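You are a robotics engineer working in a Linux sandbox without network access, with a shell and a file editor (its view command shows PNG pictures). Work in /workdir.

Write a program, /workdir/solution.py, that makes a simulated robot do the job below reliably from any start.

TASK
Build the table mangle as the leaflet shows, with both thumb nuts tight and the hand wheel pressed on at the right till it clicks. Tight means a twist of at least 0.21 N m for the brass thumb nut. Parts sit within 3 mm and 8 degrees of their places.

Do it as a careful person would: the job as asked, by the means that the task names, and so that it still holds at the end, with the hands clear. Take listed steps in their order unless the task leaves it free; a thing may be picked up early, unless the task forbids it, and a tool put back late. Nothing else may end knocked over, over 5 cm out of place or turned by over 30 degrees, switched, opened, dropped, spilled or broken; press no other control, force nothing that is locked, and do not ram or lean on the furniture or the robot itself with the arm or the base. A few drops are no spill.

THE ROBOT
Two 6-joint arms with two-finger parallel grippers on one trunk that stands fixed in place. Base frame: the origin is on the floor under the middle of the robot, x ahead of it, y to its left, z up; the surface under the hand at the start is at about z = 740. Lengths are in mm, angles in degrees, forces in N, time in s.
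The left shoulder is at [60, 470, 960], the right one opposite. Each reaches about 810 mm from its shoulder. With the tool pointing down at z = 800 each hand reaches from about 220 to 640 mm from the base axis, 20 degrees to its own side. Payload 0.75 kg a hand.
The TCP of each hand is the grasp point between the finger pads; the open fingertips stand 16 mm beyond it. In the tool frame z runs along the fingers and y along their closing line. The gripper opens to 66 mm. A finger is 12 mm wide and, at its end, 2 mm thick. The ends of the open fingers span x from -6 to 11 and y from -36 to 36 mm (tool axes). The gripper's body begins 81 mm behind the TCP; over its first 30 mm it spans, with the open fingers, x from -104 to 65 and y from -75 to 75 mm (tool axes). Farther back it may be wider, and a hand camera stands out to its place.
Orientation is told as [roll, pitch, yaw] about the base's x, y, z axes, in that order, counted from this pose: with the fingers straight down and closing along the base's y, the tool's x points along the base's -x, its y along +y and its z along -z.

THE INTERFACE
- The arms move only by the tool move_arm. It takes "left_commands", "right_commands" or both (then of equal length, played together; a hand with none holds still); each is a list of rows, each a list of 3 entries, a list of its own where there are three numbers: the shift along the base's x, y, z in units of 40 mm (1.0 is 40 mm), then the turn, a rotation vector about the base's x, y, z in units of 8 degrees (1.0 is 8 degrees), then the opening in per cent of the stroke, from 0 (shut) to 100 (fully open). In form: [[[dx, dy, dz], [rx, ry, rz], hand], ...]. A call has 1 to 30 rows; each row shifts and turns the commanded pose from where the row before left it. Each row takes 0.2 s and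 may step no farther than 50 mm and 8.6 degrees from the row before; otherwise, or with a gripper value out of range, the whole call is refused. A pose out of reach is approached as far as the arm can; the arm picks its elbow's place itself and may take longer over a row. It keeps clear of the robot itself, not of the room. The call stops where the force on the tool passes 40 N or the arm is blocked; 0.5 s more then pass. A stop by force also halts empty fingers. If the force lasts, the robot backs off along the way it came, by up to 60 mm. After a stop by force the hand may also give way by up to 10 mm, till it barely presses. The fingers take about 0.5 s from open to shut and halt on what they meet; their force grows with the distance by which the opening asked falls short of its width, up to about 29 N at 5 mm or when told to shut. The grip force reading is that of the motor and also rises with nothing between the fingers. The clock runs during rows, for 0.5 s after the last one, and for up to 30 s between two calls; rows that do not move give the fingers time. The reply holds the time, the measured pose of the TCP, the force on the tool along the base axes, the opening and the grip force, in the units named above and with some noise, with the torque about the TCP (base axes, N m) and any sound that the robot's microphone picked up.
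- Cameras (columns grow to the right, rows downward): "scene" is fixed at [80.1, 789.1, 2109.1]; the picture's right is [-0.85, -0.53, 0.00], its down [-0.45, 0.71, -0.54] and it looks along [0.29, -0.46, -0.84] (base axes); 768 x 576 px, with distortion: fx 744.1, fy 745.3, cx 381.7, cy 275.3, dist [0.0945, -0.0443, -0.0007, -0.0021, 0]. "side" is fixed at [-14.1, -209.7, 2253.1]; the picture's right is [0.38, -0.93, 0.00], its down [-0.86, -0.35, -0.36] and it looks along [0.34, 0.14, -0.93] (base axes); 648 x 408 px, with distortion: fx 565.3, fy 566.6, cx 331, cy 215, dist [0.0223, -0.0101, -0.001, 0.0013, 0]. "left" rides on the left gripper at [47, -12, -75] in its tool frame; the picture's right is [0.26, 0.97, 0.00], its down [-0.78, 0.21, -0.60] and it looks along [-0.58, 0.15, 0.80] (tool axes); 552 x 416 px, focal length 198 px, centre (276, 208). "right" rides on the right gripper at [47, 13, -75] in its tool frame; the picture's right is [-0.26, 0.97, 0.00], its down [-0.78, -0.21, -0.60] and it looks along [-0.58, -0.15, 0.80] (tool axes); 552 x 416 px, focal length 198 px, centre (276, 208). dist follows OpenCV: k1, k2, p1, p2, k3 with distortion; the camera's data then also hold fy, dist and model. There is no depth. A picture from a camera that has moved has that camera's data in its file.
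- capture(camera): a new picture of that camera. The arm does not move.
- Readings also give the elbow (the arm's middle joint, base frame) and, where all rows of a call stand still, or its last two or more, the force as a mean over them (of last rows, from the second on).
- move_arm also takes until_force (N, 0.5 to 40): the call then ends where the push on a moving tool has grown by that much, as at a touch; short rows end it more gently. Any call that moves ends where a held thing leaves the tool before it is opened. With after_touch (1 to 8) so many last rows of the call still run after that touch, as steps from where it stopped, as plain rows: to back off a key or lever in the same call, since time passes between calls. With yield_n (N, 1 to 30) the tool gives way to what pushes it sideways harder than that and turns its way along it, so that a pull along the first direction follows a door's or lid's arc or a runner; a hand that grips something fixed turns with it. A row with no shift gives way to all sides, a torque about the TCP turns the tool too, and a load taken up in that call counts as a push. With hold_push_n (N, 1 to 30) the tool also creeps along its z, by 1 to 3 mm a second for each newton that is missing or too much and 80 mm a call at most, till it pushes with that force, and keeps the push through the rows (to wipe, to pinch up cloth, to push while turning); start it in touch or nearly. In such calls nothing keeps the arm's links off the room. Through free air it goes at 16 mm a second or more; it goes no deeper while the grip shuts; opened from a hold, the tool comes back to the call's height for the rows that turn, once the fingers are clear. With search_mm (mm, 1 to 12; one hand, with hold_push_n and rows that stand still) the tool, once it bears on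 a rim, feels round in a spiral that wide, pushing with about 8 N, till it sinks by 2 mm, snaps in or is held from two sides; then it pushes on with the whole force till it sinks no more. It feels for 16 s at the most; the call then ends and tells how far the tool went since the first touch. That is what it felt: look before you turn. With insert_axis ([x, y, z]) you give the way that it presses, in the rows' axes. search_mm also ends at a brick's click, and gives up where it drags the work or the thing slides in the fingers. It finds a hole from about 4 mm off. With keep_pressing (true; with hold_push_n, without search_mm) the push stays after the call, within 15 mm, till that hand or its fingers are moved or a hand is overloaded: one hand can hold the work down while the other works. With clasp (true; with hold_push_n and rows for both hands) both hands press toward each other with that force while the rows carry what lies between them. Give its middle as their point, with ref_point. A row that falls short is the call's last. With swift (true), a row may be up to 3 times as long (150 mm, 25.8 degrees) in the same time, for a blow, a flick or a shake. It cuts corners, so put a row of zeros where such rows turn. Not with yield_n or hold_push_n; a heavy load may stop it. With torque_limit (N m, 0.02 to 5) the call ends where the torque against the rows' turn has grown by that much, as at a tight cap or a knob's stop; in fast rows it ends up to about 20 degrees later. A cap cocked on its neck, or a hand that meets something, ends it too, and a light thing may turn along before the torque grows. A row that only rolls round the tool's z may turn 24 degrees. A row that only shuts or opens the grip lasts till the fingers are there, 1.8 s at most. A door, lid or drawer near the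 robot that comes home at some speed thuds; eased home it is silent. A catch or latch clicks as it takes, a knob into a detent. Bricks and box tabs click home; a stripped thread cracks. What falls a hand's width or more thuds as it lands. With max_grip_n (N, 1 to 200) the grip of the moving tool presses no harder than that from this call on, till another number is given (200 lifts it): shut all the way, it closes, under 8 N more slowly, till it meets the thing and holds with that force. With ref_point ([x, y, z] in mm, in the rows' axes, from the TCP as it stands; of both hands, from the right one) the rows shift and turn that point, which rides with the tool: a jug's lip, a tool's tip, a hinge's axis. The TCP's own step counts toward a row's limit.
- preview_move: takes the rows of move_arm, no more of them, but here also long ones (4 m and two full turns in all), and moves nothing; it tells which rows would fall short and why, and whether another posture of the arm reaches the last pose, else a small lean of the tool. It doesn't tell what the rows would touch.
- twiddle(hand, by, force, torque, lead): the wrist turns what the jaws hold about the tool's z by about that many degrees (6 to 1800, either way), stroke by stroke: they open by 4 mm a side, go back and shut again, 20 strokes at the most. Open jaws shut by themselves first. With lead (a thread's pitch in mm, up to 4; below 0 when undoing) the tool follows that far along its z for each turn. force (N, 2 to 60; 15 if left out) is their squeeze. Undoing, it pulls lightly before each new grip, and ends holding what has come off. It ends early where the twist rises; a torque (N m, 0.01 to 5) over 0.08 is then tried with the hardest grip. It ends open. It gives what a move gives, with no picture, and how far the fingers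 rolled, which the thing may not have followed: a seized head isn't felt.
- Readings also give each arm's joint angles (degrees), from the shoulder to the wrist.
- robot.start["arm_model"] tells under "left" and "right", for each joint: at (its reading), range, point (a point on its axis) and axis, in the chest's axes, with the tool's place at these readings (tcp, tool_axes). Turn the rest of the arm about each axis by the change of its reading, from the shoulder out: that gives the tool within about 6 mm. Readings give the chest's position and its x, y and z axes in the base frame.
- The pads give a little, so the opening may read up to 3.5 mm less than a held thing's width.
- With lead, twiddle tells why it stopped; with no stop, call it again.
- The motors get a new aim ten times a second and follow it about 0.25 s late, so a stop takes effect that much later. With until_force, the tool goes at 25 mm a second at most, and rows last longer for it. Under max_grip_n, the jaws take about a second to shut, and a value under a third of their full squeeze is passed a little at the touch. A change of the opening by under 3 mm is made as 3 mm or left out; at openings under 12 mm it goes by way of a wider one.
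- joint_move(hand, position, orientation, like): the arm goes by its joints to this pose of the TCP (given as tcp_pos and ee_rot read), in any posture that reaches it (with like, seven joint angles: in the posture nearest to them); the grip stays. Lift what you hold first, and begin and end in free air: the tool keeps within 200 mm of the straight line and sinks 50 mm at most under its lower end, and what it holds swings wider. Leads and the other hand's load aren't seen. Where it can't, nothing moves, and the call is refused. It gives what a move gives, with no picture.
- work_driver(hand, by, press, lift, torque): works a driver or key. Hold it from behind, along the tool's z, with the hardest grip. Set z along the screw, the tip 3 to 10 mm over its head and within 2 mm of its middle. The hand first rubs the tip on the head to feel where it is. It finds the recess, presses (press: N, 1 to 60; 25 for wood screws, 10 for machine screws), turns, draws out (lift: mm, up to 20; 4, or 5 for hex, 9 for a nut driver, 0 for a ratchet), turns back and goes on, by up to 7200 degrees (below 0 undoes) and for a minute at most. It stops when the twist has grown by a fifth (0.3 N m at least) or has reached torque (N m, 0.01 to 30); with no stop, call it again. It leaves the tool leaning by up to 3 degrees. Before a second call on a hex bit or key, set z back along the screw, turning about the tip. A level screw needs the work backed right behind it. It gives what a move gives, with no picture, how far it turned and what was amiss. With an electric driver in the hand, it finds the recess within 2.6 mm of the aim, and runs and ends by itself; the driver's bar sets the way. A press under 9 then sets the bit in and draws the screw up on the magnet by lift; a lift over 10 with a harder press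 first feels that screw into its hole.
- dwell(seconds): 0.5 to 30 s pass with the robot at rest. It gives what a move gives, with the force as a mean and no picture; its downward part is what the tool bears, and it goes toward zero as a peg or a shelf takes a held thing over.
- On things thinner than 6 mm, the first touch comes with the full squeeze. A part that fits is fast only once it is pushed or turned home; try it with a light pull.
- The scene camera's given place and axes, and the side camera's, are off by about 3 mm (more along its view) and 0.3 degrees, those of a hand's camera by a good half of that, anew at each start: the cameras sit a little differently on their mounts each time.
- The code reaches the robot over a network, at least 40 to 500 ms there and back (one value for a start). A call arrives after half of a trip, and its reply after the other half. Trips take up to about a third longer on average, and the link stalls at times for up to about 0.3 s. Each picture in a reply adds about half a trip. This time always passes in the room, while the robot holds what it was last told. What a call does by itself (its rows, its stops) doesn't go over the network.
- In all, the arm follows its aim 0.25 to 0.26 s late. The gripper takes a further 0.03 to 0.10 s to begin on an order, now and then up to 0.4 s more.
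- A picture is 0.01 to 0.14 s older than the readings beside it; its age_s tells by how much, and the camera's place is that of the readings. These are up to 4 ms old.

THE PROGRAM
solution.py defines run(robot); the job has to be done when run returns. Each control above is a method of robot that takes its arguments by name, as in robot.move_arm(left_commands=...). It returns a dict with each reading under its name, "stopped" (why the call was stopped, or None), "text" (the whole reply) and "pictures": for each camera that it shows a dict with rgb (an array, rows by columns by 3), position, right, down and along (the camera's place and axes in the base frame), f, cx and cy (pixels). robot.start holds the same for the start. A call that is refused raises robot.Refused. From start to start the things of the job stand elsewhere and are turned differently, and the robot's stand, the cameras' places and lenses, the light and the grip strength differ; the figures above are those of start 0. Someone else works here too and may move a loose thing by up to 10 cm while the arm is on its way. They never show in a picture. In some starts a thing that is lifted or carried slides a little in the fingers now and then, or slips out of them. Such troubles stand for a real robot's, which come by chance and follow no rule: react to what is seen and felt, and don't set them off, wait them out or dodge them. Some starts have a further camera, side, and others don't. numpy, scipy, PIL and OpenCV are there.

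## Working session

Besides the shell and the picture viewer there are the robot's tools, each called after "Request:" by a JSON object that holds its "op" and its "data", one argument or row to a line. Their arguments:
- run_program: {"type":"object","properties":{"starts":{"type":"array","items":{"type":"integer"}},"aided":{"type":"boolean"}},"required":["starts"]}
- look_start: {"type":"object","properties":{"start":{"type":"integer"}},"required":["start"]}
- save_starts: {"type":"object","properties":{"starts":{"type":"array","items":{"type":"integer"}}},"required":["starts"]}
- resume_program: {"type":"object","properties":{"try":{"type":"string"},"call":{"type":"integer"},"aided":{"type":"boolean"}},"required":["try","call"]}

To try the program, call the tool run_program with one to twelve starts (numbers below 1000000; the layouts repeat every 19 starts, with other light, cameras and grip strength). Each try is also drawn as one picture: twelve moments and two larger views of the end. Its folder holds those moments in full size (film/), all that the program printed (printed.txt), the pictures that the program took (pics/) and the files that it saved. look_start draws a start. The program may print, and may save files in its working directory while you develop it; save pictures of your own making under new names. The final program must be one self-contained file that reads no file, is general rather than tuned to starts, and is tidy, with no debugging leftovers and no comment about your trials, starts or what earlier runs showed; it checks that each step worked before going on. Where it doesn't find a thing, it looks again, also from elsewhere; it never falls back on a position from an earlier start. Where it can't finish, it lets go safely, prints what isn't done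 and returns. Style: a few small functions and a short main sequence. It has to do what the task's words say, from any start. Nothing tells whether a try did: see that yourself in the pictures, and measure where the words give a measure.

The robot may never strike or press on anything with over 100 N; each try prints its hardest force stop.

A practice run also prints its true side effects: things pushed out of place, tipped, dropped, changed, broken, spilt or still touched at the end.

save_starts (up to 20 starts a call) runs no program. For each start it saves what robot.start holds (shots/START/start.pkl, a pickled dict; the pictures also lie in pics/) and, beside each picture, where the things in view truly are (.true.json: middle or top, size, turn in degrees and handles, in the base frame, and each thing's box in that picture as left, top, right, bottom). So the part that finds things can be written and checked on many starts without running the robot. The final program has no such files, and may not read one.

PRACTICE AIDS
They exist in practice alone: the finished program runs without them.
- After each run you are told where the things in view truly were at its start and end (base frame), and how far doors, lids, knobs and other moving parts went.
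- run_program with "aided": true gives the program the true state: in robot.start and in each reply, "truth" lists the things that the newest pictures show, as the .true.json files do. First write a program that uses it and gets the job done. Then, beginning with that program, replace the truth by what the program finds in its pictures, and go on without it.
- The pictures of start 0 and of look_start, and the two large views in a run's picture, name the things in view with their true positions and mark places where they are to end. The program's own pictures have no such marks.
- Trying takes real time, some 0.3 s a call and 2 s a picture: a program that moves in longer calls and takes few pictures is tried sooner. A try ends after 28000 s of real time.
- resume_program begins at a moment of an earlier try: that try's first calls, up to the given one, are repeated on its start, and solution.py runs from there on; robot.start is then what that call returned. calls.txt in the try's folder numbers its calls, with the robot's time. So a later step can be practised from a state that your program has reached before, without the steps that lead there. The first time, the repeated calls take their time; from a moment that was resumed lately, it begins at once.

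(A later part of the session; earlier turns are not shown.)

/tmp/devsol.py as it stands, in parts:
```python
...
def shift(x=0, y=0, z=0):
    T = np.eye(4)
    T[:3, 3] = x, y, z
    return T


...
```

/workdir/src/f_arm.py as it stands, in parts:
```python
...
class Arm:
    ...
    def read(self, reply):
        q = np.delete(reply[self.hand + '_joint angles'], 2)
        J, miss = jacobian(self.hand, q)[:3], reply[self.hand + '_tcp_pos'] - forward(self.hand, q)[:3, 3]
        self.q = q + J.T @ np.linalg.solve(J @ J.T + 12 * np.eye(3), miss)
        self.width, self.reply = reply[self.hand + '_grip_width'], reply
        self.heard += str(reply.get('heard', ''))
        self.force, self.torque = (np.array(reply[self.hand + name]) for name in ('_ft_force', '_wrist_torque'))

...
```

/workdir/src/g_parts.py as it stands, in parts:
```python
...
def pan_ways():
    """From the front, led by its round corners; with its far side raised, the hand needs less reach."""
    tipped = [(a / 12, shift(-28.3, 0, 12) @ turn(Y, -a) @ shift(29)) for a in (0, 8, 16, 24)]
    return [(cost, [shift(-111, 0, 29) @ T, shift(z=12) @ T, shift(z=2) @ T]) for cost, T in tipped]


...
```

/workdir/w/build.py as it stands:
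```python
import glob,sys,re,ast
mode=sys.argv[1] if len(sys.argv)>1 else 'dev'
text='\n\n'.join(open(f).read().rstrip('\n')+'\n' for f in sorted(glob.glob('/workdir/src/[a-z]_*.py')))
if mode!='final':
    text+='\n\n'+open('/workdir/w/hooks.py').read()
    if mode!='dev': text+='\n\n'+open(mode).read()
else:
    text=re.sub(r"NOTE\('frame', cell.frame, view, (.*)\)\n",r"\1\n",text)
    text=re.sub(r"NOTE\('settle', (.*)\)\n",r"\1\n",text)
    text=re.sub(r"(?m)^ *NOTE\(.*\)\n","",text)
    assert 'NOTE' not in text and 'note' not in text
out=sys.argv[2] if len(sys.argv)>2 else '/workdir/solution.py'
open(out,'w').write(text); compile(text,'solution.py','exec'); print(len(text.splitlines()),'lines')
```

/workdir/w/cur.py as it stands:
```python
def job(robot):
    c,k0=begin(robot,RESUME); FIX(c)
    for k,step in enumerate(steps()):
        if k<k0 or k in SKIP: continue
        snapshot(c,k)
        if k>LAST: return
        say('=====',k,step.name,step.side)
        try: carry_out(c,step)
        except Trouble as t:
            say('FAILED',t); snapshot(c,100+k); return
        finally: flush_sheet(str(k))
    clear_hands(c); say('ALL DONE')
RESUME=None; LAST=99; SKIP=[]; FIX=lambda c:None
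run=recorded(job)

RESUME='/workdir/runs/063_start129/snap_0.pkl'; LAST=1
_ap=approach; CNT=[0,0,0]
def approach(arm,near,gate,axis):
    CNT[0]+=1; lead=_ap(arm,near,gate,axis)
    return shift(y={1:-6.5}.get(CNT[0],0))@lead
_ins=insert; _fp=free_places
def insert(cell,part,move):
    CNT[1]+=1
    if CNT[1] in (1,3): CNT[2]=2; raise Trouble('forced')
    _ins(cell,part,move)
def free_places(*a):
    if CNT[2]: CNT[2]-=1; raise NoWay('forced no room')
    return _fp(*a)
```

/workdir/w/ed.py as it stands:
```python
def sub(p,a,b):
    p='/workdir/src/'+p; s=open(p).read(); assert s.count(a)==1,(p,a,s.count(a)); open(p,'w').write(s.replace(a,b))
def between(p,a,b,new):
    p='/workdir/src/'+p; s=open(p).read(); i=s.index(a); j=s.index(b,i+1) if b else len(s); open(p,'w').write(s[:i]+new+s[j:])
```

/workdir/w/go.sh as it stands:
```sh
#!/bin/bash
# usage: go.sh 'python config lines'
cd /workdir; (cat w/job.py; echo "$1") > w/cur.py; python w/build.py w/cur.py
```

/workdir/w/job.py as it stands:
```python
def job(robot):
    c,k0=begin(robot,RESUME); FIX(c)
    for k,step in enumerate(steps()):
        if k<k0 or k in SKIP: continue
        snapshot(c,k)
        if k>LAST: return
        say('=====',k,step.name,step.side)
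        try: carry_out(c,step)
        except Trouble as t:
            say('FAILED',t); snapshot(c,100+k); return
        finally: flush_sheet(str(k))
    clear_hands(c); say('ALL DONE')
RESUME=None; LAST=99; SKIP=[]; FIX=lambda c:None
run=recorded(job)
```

```bash
cd /workdir && python - <<'E'
exec(open('/workdir/w/ed.py').read())
sub('g_parts.py',"shift(z=12) @ T, shift(z=2) @ T]","shift(0, -0.6, 12) @ T, shift(0, -0.6, 2) @ T]")
E
for r in 063_start124:2 063_start126:10 063_start128:12 063_start130:12; do echo == $r; w/st.sh ${r%:*} ${r#*:} 'frame|held|settle|glide|loose|search|turn|twist' 120 | head -60; done
```

```text
== 063_start124:2
348 ===== 2 bearing 1
348 take:l c1.0 w25 t54 az28v L27 z1
the bearing was not where it had been
368 flat bearing left 0.74 394 [10.5 2.5 -0.4 0. -0. 2.9]
368 propped bearing left 0.73 399 [0. -0. -0. 0. 0. -0.]
368 merits [319, 130, 169, 256] 319 519 [477.9 184.9 753.6] [478.1 184.9 753.4]
368 take:l c1.0 w25 t54 az33v L18 z1
381 width 24.2 25.0 33.5 [-0.7 0.7 -1.2 -0. 0.1 -0.2]
384 put:l c2.0 w25 t54 az1v L22 z50
396 approach [0.4 -0.4 -1.4 -0.1 0.1 0.1] [0. 0. 0.]
397 slide 114.0 115.9 [0. -0.4 114. -0.1 0.1 0. ] [-1.2 0. 0.7]
398 slide 113.7 113.9 [0. -0.1 113.7 -0.2 0. 0.1] [0.5 0.6 -1.4]
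399 slide 111.0 111.9 [-0.3 -0.2 111. 0. -0.1 -0.2] [0.3 -0.1 1.2]
400 slide 109.7 109.9 [-1. -0.7 109.7 0.4 -0. -0.2] [-2.3 1.8 0.2]
401 slide 109.6 107.9 [-0.4 -0.9 109.6 0.1 -0.1 -0.1] [-6.8 4.1 1. ]
402 slide 106.4 105.9 [-0.4 -0.8 106.4 0.3 0. -0.1] [-5.7 1.6 1.2]
403 slide 103.2 97.9 [-0.4 -0.7 103.2 0.2 -0.3 -0.3] [-4.1 1.6 4.2]
404 poke
405 slide 17.8 19.5 [-0. -0.1 -17.8 -0.2 0.1 -0.1] [-0.8 2. -0.7]
406 slide 10.0 11.8 [-0.1 1. -10. -0.1 -0.1 0.1] [0.4 2. -1.8]
407 slide 10.0 9.8 [-0.4 1.3 -10. -0.1 -0. 0.2] [-2.5 3.4 1.2]
408 slide 6.7 7.8 [1. -0.8 -6.7 -0.2 0.2 0.2] [0.7 1.8 -1.4]
409 slide 3.6 5.8 [1.1 -0.9 -3.6 -0.2 -0.2 -0.1] [3.6 -0.2 -1. ]
410 slide 2.6 3.6 [-0.2 0. -2.6 0. 0.1 -0.2] [1.5 -0.2 0.7]
411 slide 0.8 1.6 [0.6 -0.2 -0.8 -0.1 -0.1 -0.1] [0.4 0.6 -0.5]
412 slide -1.4 -0.4 [-0.3 -0.1 1.4 -0.1 0. -0.1] [-0.5 1.1 -1.1]
417 approach [1. 1.7 -1. 0.2 0. 0.1] [0. 0. 0.]
421 approach [-0.8 -1. 0.9 0.3 -0.1 0. ] [-0.7 -1.2 0.7]
422 slide 117.8 117.5 [-0.4 0.6 117.8 0.2 -0.1 0. ] [-0.9 0.5 -0.4]
423 slide 117.0 115.5 [0.2 -0.9 117. -0.2 -0.2 0. ] [-0.5 1.5 0.9]
424 slide 112.6 113.5 [0.3 0.3 112.6 0.2 0.3 -0. ] [-0.3 1.9 0.8]
425 slide 111.8 111.5 [1. 0.9 111.8 0.2 0.2 0. ] [-0.7 1.3 0.6]
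426 slide 110.5 109.5 [1.1 0.9 110.5 0.1 0.1 0.1] [-4.6 2.2 3.2]
427 slide 110.5 107.5 [1.1 0.9 110.5 0.2 -0.2 0.1] [-5.3 3.1 5.6]
428 slide 110.3 105.5 [1.1 1. 110.3 0.2 -0.2 0. ] [-5.9 2.5 5.2]
429 poke
430 slide 10.4 11.3 [-1.4 0.2 -10.4 -0.2 0.2 -0.1] [0.6 -2.7 -3.4]
431 slide 9.8 9.3 [-0.3 0.7 -9.8 0.1 -0.1 0.1] [-0.5 0.2 -0.5]
432 slide 5.2 7.3 [-0.2 -0.1 -5.2 -0.1 0.1 0. ] [2.3 -2. -2.7]
433 slide 4.0 5.2 [0.1 -0.2 -4. -0.1 -0.1 -0.1] [1.7 -1. -1.5]
434 slide 2.2 3.2 [-0.6 -0. -2.2 -0. 0. -0.2] [1.9 -2.7 -2.8]
435 slide 1.6 1.2 [-1. 1.5 -1.6 0.1 0.2 0.4] [0. -0.9 -1.7]
436 slide -2.4 -0.8 [-1.5 0.5 2.4 -0.1 0.1 0.2] [1.8 -2. -3.2]
441 approach [-1.4 -0.2 -0.8 0.2 0. -0.1] [0. 0. 0.]
442 slide 117.9 116.5 [-0.3 -0.8 117.9 -0.2 -0.3 0.1] [-0.7 1.2 -0.2]
443 slide 114.6 114.5 [-0.7 -0.6 114.6 -0.1 0. 0.1] [-1.1 1. -1.1]
444 slide 112.2 112.5 [-0.4 -0.4 112.2 0.1 -0.2 -0.2] [1. 0.8 -1. ]
445 slide 110.5 110.5 [-0.5 0. 110.5 0. 0.1 -0. ] [-1.8 3. -1. ]
446 slide 107.9 108.5 [-0.1 -0.3 107.9 0. 0. -0. ] [-0.1 0.7 -0.9]
447 slide 102.6 100.5 [0. -0.2 102.6 0.2 -0.1 -0.1] [-3.6 1. 1.2]
448 slide 99.8 92.5 [0.4 -0.4 99.8 0.6 -0.6 -0.3] [-7.2 4.3 7.6]
449 poke
450 slide 24.6 23.0 [0.1 -0.1 -24.6 0.3 0.1 -0.2] [0.2 0.1 -3.1]
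451 slide 14.6 15.0 [0.4 -0.6 -14.6 -0.1 0.1 0.1] [-0.4 -0.3 -2.7]
452 slide 11.1 10.4 [0.2 -0.2 -11.1 -0.2 -0. 0.1] [0.8 -0.9 -2.5]
453 slide 7.3 8.4 [-0.4 0.5 -7.3 0. 0. -0. ] [1. 0.4 -2.3]
454 slide 7.3 6.4 [-0.4 0.5 -7.3 -0. 0. 0. ] [1.2 0.9 -1.7]
455 slide 3.4 4.4 [-0.1 -0.4 -3.4 -0. -0.1 -0.2] [0. -0.1 -2.6]
456 slide 2.0 2.4 [-0.4 0.3 -2. 0. -0. -0. ] [0.7 -0.3 -2.9]
457 slide 0.4 0.4 [0. 0.1 -0.4 0. -0. -0. ] [1.7 -0.3 -3. ]
== 063_start126:10
739 ===== 10 thumb nut -1
739 take:r c1.1 w27 t54 az43v L28 z-0
753 width 26.1 27.0 33.0 [-1.9 0.1 -0.3 -0. 0.3 0.2]
756 put:r c1.7 w27 t54 az58v L16 z181
770 approach [0.5 -1.4 -3. -0.3 0.1 -0.4] [0. 0. 0.]
774 approach [0.5 0. 3.3 -0.2 0. -0.1] [-0.4 1. 2.1]
775 slide 12.4 11.7 [1.2 0.2 12.4 -0.1 -0.4 -0.2] [5.4 4.1 -1.9]
776 slide 11.3 9.7 [0.3 0.4 11.3 -0.1 -0.2 -0.1] [1. 0.8 -1.6]
777 slide 7.7 7.7 [-0. 0.5 7.7 -0. -0.1 0.1] [0. 0.8 -0.1]
778 slide 7.8 5.7 [-0. 0.6 7.8 0.1 -0. 0.1] [-0.6 -0.9 0.3]
779 slide 7.5 3.7 [1. 1.5 7.5 0.7 -0.4 -0. ] [1.8 0. 7.2]
780 nudge 1.5 [0. 0. -0. 0.1 0. -0.1] [-0.3 0.5 6.1]
781 nudge 4.0 [0.2 0.1 0.1 0.2 -0.1 -0.2] [0.2 -0.2 8.3]
782 nudge 6.5 [0.3 0. 0. 0.5 -0.2 -0.3] [2.5 0.3 10.4]
783 poke
784 slide 1.7 10.0 [1.8 1.1 -1.7 0.2 -0.5 0. ] [2.6 0.8 -1. ]
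785 slide 4.0 1.7 [0.1 0.2 -4. -0.4 0.1 0.1] [5. 2.1 -1.3]
786 slide 4.4 -0.3 [-0.8 0.2 -4.4 -0.3 0.4 0.2] [3.4 2. -1.9]
787 slide -1.9 -2.3 [1.2 -0.4 1.9 -0.3 -0.1 -0.2] [3.1 2. -1.2]
794 approach [-0.6 -0.3 -0.1 -0.1 0. -0. ] [0. 0. 0.]
795 slide 11.1 10.4 [0. 0.1 11.1 -0.1 -0.1 0. ] [-5. -3.1 -1.5]
796 slide 9.4 8.4 [0.7 0.6 9.4 0.3 -0.3 -0. ] [0.9 0.1 7.1]
797 slide 9.5 6.4 [0.8 0.7 9.5 0.6 -0.2 -0.2] [-0.1 -0.9 6.9]
798 nudge 1.5 [0. 0. 0. 0. 0.1 -0.1] [1.8 0.2 6.2]
799 nudge 4.0 [0.1 -0. 0.1 0.3 0.1 -0.2] [1.1 1.1 5.7]
800 nudge 6.5 [0.2 -0.1 -0.1 0.5 0. -0.3] [-0.2 -1.2 10.9]
801 poke
802 slide 9.3 10.0 [-0.4 1. -9.3 0. -0.1 0.3] [0.7 -1.3 -1.6]
803 slide 9.7 8.0 [-0. -0.7 -9.7 -0.3 -0.1 -0.1] [5. 2.7 -0.8]
804 slide 2.6 6.0 [-0.3 0.5 -2.6 -0.1 -0.2 0.3] [0.4 -0.4 -0.4]
805 slide 3.4 2.6 [0.5 -0.6 -3.4 -0.4 -0.1 -0.1] [1.8 0.4 -0.3]
806 slide 0.2 0.6 [-0.3 0.2 -0.2 -0.1 -0. 0. ] [2.1 0. -0.8]
811 approach [-1.4 0.4 1. -0. 0.3 0.2] [0. 0. 0.]
815 approach [1.2 -0.6 -2.7 0.3 -0.2 -0.2] [1. -0.3 -0.7]
819 approach [-0.4 0.4 -1. 0. 0. -0.1] [0.5 -0.1 0.4]
820 slide 9.4 9.1 [-0.1 1.2 9.4 0.1 0. -0. ] [-5.6 -2.6 -0.4]
821 slide 9.4 7.1 [-0.2 1.5 9.4 0.1 -0.2 0.2] [3.3 3.3 -0.3]
822 slide 9.3 5.1 [-0.1 1.4 9.3 0.2 -0.3 -0.1] [2.1 2.4 1.7]
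823 slide 9.4 3.1 [0. 1.4 9.4 0.5 -0.4 -0.1] [-0.7 -0.2 3.9]
824 slide 9.3 1.1 [0.4 1.6 9.3 0.7 -0.4 -0.1] [-0.9 -1.9 6.4]
825 nudge 1.5 [0.1 0.1 -0. 0.2 -0. -0.1] [-2. -0.8 5.4]
826 nudge 4.0 [0.3 0.1 -0.1 0.2 -0.1 -0.1] [1.3 0.1 8.9]
827 nudge 6.5 [0.4 0.2 -0.1 0.3 -0.2 -0.2] [-2.2 -1.8 11.3]
828 poke
829 slide 5.3 10.0 [0.5 1.3 -5.3 0.2 -0.3 0.2] [-0.5 -1.6 -1.3]
830 slide 7.1 5.3 [0.7 -0.2 -7.1 -0.2 0.1 -0.2] [4.1 1.7 -1. ]
831 slide 4.1 3.3 [-0.8 0. -4.1 -0.3 -0.1 0.4] [3.4 1.2 -1.8]
832 slide 1.6 1.3 [-0.7 0.4 -1.6 0. 0.1 0.1] [0.6 -0.3 -0.9]
833 slide -2.9 -0.7 [-0.2 0.8 2.9 -0.1 -0.3 0.3] [3.1 0.9 -1.2]
838 approach [0.5 0.2 1.8 -0.1 -0.1 0.2] [0. 0. 0.]
839 slide 14.0 12.3 [0.5 0.1 14. -0.1 -0.1 0.2] [-0.6 0.7 0.5]
840 slide 13.8 10.3 [0.8 0. 13.8 -0. -0.1 0.1] [-0.8 -0.8 1.4]
841 slide 9.8 8.3 [1. -0.1 9.8 0.1 -0.2 0. ] [-1.3 -1.6 1.3]
842 slide 9.5 6.3 [0.8 -0.2 9.5 0.2 -0. -0.1] [-9.4 -6.3 4.4]
843 nudge 1.5 [0.1 0.1 -0.2 0.2 0.1 0. ] [-2.7 -3.6 7.8]
844 nudge 4.0 [-0.2 -0.3 -1.6 0.1 0.5 -0.1] [-0.8 -0.6 0.2]
845 nudge 6.5 [-0.7 -0.5 -9.4 -0.2 0.3 0.3] [2.4 1.3 8. ]
845 slide 0.0 0.0 [0. 0. 0. -0.1 0.3 0.3] [-2.7 -1.7 9.2]
846 misfit [0.7 0.2]
850 seat thumb nut right 0.77 80 [-0.6 -0.5 0. 0. 1.4 -0.6]
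== 063_start128:12
1133 ===== 12 feed board 0
1133 take:l c1.2 w42 t0 az82^ L26 z0
1144 width 41.2 41.6 32.5 [-0.3 0.1 -0.9 -0.1 0. -0.1]
1147 pass:l c1.7 w42 t26 az27v L18 z245 >pass:r c0.7 w12 t114 az48v L18 z245
the feed board slipped out of the fingers
1159 flat feed board left 0.88 332 [2.3 -6.5 0.3 0.2 -0. -0.2]
1159 propped feed board left 0.90 342 [0. 0.1 -0.1 0. -0.7 0. ]
1159 merits [348, 216] 313 369 [421.6 470.5 746.5] [421.7 470.6 746.3]
1159 take:l c1.1 w42 t0 az79v L27 z1
1168 width 41.2 41.6 33.4 [-1.3 -0.1 0.3 -0.1 0.3 -0.1]
1171 pass:l c1.6 w42 t33 az3^ L22 z256 >pass:r c0.6 w12 t83 az104v L35 z256
1188 width 11.0 11.5 33.1 [-0.4 -0.1 -0.3 0.4 -0. -0.1]
1196 put:r c3.8 w12 t90 az48^ L2 z76
1198 REFUSED joint_move it found no way there; nothing moved [47.3 25.2 0. 82.4 35.8 8.6 36.9]
1208 aside feed board left 0.86 145 [-0.4 -1.4 0.9 0.2 -0.7 -0. ]
1217 approach [-0.6 -0.9 0.4 0.2 -0.1 0.1] [0. 0. 0.]
1221 approach [0.1 1.2 1.3 0.2 0.1 -0. ] [0.4 0.6 -0.3]
1225 approach [0.2 0.7 1.1 0.2 -0.1 0. ] [0.4 0.1 -0.8]
1226 slide 10.2 10.9 [-0.2 0.3 10.2 0. 0. -0. ] [0.2 1.2 0.6]
1227 slide 9.9 8.9 [-0.2 0.4 9.9 0.1 -0.2 0.1] [0.4 -0.5 0.8]
1228 slide 10.1 6.9 [0.3 1.1 10.1 0.2 -0.3 0.2] [-1.2 0. 2.3]
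1229 slide 9.9 4.9 [0.1 1.3 9.9 0.2 -0.8 -0. ] [0.4 0.4 2.7]
1230 slide 9.7 2.9 [0.1 1.8 9.7 0.2 -0.8 0. ] [-2.4 -1.6 3.4]
1231 slide 9.6 0.9 [0.7 2.3 9.6 0.4 -0.8 0. ] [-4.8 -4.9 4.8]
1232 nudge 1.5 [0.7 0. -0.1 0.2 -0.4 0. ] [-5.6 -6.6 5.5]
1233 nudge 4.0 [0.6 0. -0.2 0.3 -0.8 0.1] [-5.6 -6.8 7.8]
1234 nudge 6.5 [0.6 0.1 -0.2 0.5 -1.3 0. ] [-4.6 -4.2 11.2]
1235 poke
1236 slide 6.5 7.6 [-0.1 0.5 -6.5 -0.1 0.1 0. ] [7.4 10. -6.5]
1237 slide 4.0 5.6 [0. 0.6 -4. 0.1 0.1 0. ] [7.1 9.2 -6.3]
1238 slide 2.9 3.6 [-0.5 0.1 -2.9 0.1 -0.1 0. ] [7.5 9.4 -6.6]
1239 slide 0.7 1.6 [-0.4 0.3 -0.7 0. -0. 0. ] [7.8 9.9 -6.7]
1246 aside feed board left 0.84 116 [0.3 -0.4 -0.3 -0.1 0.2 0.1]
1253 approach [-1.1 0.9 0.2 0.2 0.1 -0.2] [0. 0. 0.]
1257 approach [0.8 -0.4 0.6 -0.1 -0.1 -0. ] [0.8 -0.6 -0.1]
1258 slide 11.1 9.8 [-0.1 0.4 11.1 0. 0. 0. ] [1.9 1.2 0.5]
1259 slide 9.3 7.8 [-0.1 0.3 9.3 0.1 -0.5 0. ] [0.1 1.1 1.3]
1260 slide 9.7 5.8 [0.7 0.8 9.7 0.3 -0.6 0. ] [0.6 -0.1 1.9]
1261 slide 9.0 3.8 [0.4 0.8 9. 0.1 -1. 0. ] [3.9 3.4 3.4]
1262 slide 8.7 1.8 [0.5 0.9 8.7 0. -0.9 0. ] [-0.7 -1. 3.2]
1263 slide 8.7 -0.2 [0.7 2. 8.7 0.1 -1.1 0.2] [-1.4 -0.4 3.5]
1264 slide 8.7 -2.2 [0.9 2.8 8.7 0.2 -1.2 0.2] [-1.1 -1.8 6.8]
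1265 nudge 1.5 [0.2 0.1 -0. 0. -0.4 0. ] [-5.7 -5.7 4.3]
1266 nudge 4.0 [0.2 0.1 -0.1 0.3 -0.8 0. ] [-4.7 -6.1 8.4]
1267 nudge 6.5 [0.2 0.2 -0.2 0.3 -1.5 0.1] [-5.3 -6.5 12.2]
1268 poke
1269 slide 8.3 7.7 [0.1 0.5 -8.3 -0.3 0.1 0. ] [5.6 8.2 -6.7]
1270 slide 5.5 5.7 [0. 0.4 -5.5 0.1 0. 0. ] [4.7 8.2 -6.2]
1271 slide 3.2 3.7 [0. 0.5 -3.2 0.1 0.1 0. ] [6.1 7.6 -6.7]
1272 slide 1.3 1.7 [0.3 0.6 -1.3 0.1 0.1 0. ] [4.9 6.8 -7.4]
1273 slide -0.9 -0.3 [-0.2 0.1 0.9 0. -0. 0. ] [5.4 8.4 -6.7]
1278 approach [-0. 0. 1.1 0.2 0.1 0.1] [0. 0. 0.]
1279 slide 10.4 10.1 [0.1 0.1 10.4 0.2 0.1 0.1] [0.3 0. 0.6]
1280 slide 9.4 8.1 [0.7 0.9 9.4 0.3 -0.3 0.1] [-0.2 0.5 0.6]
1281 slide 9.4 6.1 [0.6 0.7 9.4 0.2 -0.5 0.1] [2. 3.5 0.6]
1282 slide 9.4 4.1 [0.6 0.7 9.4 0.2 -0.5 0.1] [2.3 1.6 1.4]
1283 slide 8.6 2.1 [0.7 1. 8.6 0.1 -0.9 0.1] [-1.4 -0.1 3.6]
1284 slide 8.6 0.1 [1.2 1.7 8.6 0.2 -1.1 0.2] [-0.4 -1.3 4.6]
1285 nudge 1.5 [0.1 0.2 0.1 0.1 -0.4 -0. ] [-1.7 -2. 4.3]
1286 nudge 4.0 [0.1 0.2 0. 0.1 -0.6 -0. ] [-0.2 -0.7 6.3]
== 063_start130:12
929 ===== 12 feed board 0
929 take:l c1.2 w42 t0 az90v L24 z0
939 width 41.1 41.6 32.8 [-1.6 -0.4 -0.6 -0.1 0.4 0.2]
942 pass:l c1.5 w42 t47 az-15^ L33 z262 >pass:r c0.7 w12 t109 az55v L27 z262
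965 width 11.0 11.5 33.4 [-1.1 0.1 0. -0. -0.1 0.1]
974 put:r c3.8 w12 t90 az48v L2 z76
980 aside feed board left 0.91 158 [-0.2 0.8 0.5 -0.2 -0.5 0.2]
988 approach [-1.7 0.8 -0.2 -0.1 -0. -0.1] [0. 0. 0.]
992 approach [0.4 0.8 1.2 -0.1 0. 0.1] [1.2 -0.5 0.1]
993 slide 9.2 10.0 [-1.3 1.2 9.2 -0.1 0.3 0.2] [1.5 1.5 0.2]
994 slide 9.2 8.0 [0.2 0.6 9.2 0.2 0.2 0. ] [1.2 0.8 -0.9]
995 slide 7.3 6.0 [-0.2 0.6 7.3 0.1 -0.2 -0. ] [0.8 2.2 0.2]
996 slide 6.9 4.0 [-0.5 0.7 6.9 0.1 -0.2 0. ] [0. 1.8 0.5]
997 slide 5.8 2.0 [-0.8 1.6 5.8 0.2 -0.5 0.1] [-2.7 -1.2 2.5]
998 slide 5.8 0.0 [-0.7 1.7 5.8 0.3 -0.6 0.1] [-5. -5.6 3.9]
999 slide 5.7 -2.0 [-0.5 1.9 5.7 0.4 -0.5 0.1] [-9.3 -12.1 7.3]
1000 nudge 1.5 [-0.2 -0.2 0.1 0.1 -0.4 -0. ] [-4.2 -5.6 4.1]
1001 nudge 4.0 [-1.4 -1.8 -9.8 -0.4 0.1 -0. ] [-0.8 -1.5 0. ]
1001 slide -4.3 -4.3 [0. 0. -4.3 -0. -0.5 0.1] [2.6 2.7 -1.6]
1002 misfit [2.1 6.2]
1002 poke
1003 slide 20.5 15.3 [-1.3 0. -20.5 -0.9 -0.3 0.1] [13.2 15.9 -3.4]
1004 slide 20.5 7.3 [-2.4 -0.8 -20.5 -1.3 0.1 0.1] [21.1 24.5 -5.8]
1005 nudge 1.5 [0.4 -0.1 0.5 -0.4 -0.2 0. ] [10.3 12.1 -2. ]
1006 nudge 4.0 [2.4 2. 16. 0.7 -1. -0. ] [3.1 1.9 -0.3]
1006 slide 4.0 4.0 [0. 0. -4. -0.7 -0.8 0.1] [3.9 3.4 -0.3]
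1007 slide 1.1 2.0 [-0.3 0.3 -1.1 0. -0.2 0.1] [4. 4.9 -0.1]
1008 slide -1.1 -0.0 [-0.1 0.2 1.1 0.2 -0.2 0.1] [3.2 4.6 -0.3]
1013 aside feed board left 0.92 143 [0.4 0.6 0.4 0.2 -0. -0.3]
1020 approach [-1.6 1.3 -0.3 0.2 0.1 -0.1] [0. 0. 0.]
1024 approach [-0.5 0. 0.6 0.1 0.1 0.1] [1.1 -0.9 0.2]
1025 slide 9.0 9.4 [-0.9 0.9 9. -0.1 -0. 0.2] [-0.3 1.4 -0.2]
1026 slide 9.4 7.4 [1.3 0.4 9.4 -0. -0.4 -0.2] [0.9 0.2 1.4]
1027 slide 8.8 5.4 [0.5 0.4 8.8 -0.2 -1. 0.2] [1.4 2.4 2.7]
1028 slide 8.7 3.4 [0.5 0.3 8.7 -0.2 -1. 0.2] [0.4 1.4 2.8]
1029 slide 8.7 1.4 [1.4 1.1 8.7 -0. -1.1 0.1] [-1.9 -0.3 3.7]
1030 slide 8.6 -0.6 [1.5 1.2 8.6 0. -1.2 0.1] [-1.1 0.1 5. ]
1031 nudge 1.5 [-0.2 -0. 0.1 0. -0.3 0. ] [-1.6 -2.2 3.5]
1032 nudge 4.0 [-0.2 -0.3 -0. -0. -0.7 -0. ] [-1.2 -1.3 6.7]
1033 nudge 6.5 [-0.2 -0.5 -0.1 0. -1.1 -0. ] [-1. -1.3 10.9]
1034 poke
1035 slide 7.8 7.7 [0. 0.5 -7.8 -0. 0. 0. ] [2.8 2.7 0.1]
1036 slide 4.6 5.7 [0.1 0.3 -4.6 0.1 -0.1 0. ] [2.9 2.7 -0.4]
1037 slide 3.0 3.7 [-0. 0.4 -3. 0.1 -0.1 0. ] [3. 3.3 -1.4]
1038 slide -0.1 1.7 [0.3 0.6 0.1 0.3 -0.3 0. ] [3.4 1.6 -1.6]
1043 approach [-1.5 1. -0.5 -0.1 -0.1 -0. ] [0. 0. 0.]
1047 approach [-0.1 1.2 1.3 0.2 -0. 0. ] [1. -0.7 0.4]
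1051 approach [-1. 0.6 -0.7 0.2 -0.1 0.1] [1.1 -1.2 -0.2]
1052 slide 6.6 8.4 [-1.9 1. 6.6 -0. 0.1 0.1] [0.5 0.3 0.5]
1053 slide 5.7 6.4 [-1.8 1.5 5.7 -0.1 -0.1 0.2] [-3.1 -2.6 2.7]
1054 slide 5.5 4.4 [-1.3 1.6 5.5 -0. -0.1 0.2] [-5.1 -6.6 4.1]
1055 slide 3.3 2.4 [-1.5 1.4 3.3 0. 0. 0.2] [-1.5 -0.7 0.9]
1056 slide 3.1 0.4 [-1.3 1.7 3.1 0.1 -0.5 0.1] [-9.4 -9.8 6.2]
1057 slide 2.8 -1.6 [-1. 1.5 2.8 0. -0.7 0.1] [-6.1 -7.8 5.1]
1058 nudge 1.5 [-0.6 -0.6 -4.2 -0.2 0.2 0. ] [-1.7 -1.4 1.5]
1058 slide -1.5 -1.5 [0. 0. -1.5 -0.2 -0.5 0.2] [1.1 1.3 1.1]
1059 misfit [2.4 2.5]
1063 seat feed board right 0.84 161 [-1.1 -0.9 -0.2 0. -0.4 0.1]
```

```bash
cd /workdir && cp -r src w/src_066 && w/go.sh "" && df -h /workdir | tail -1
```

```text
2306 lines
/dev/vda        252G  8.2G   74G  11% /
```

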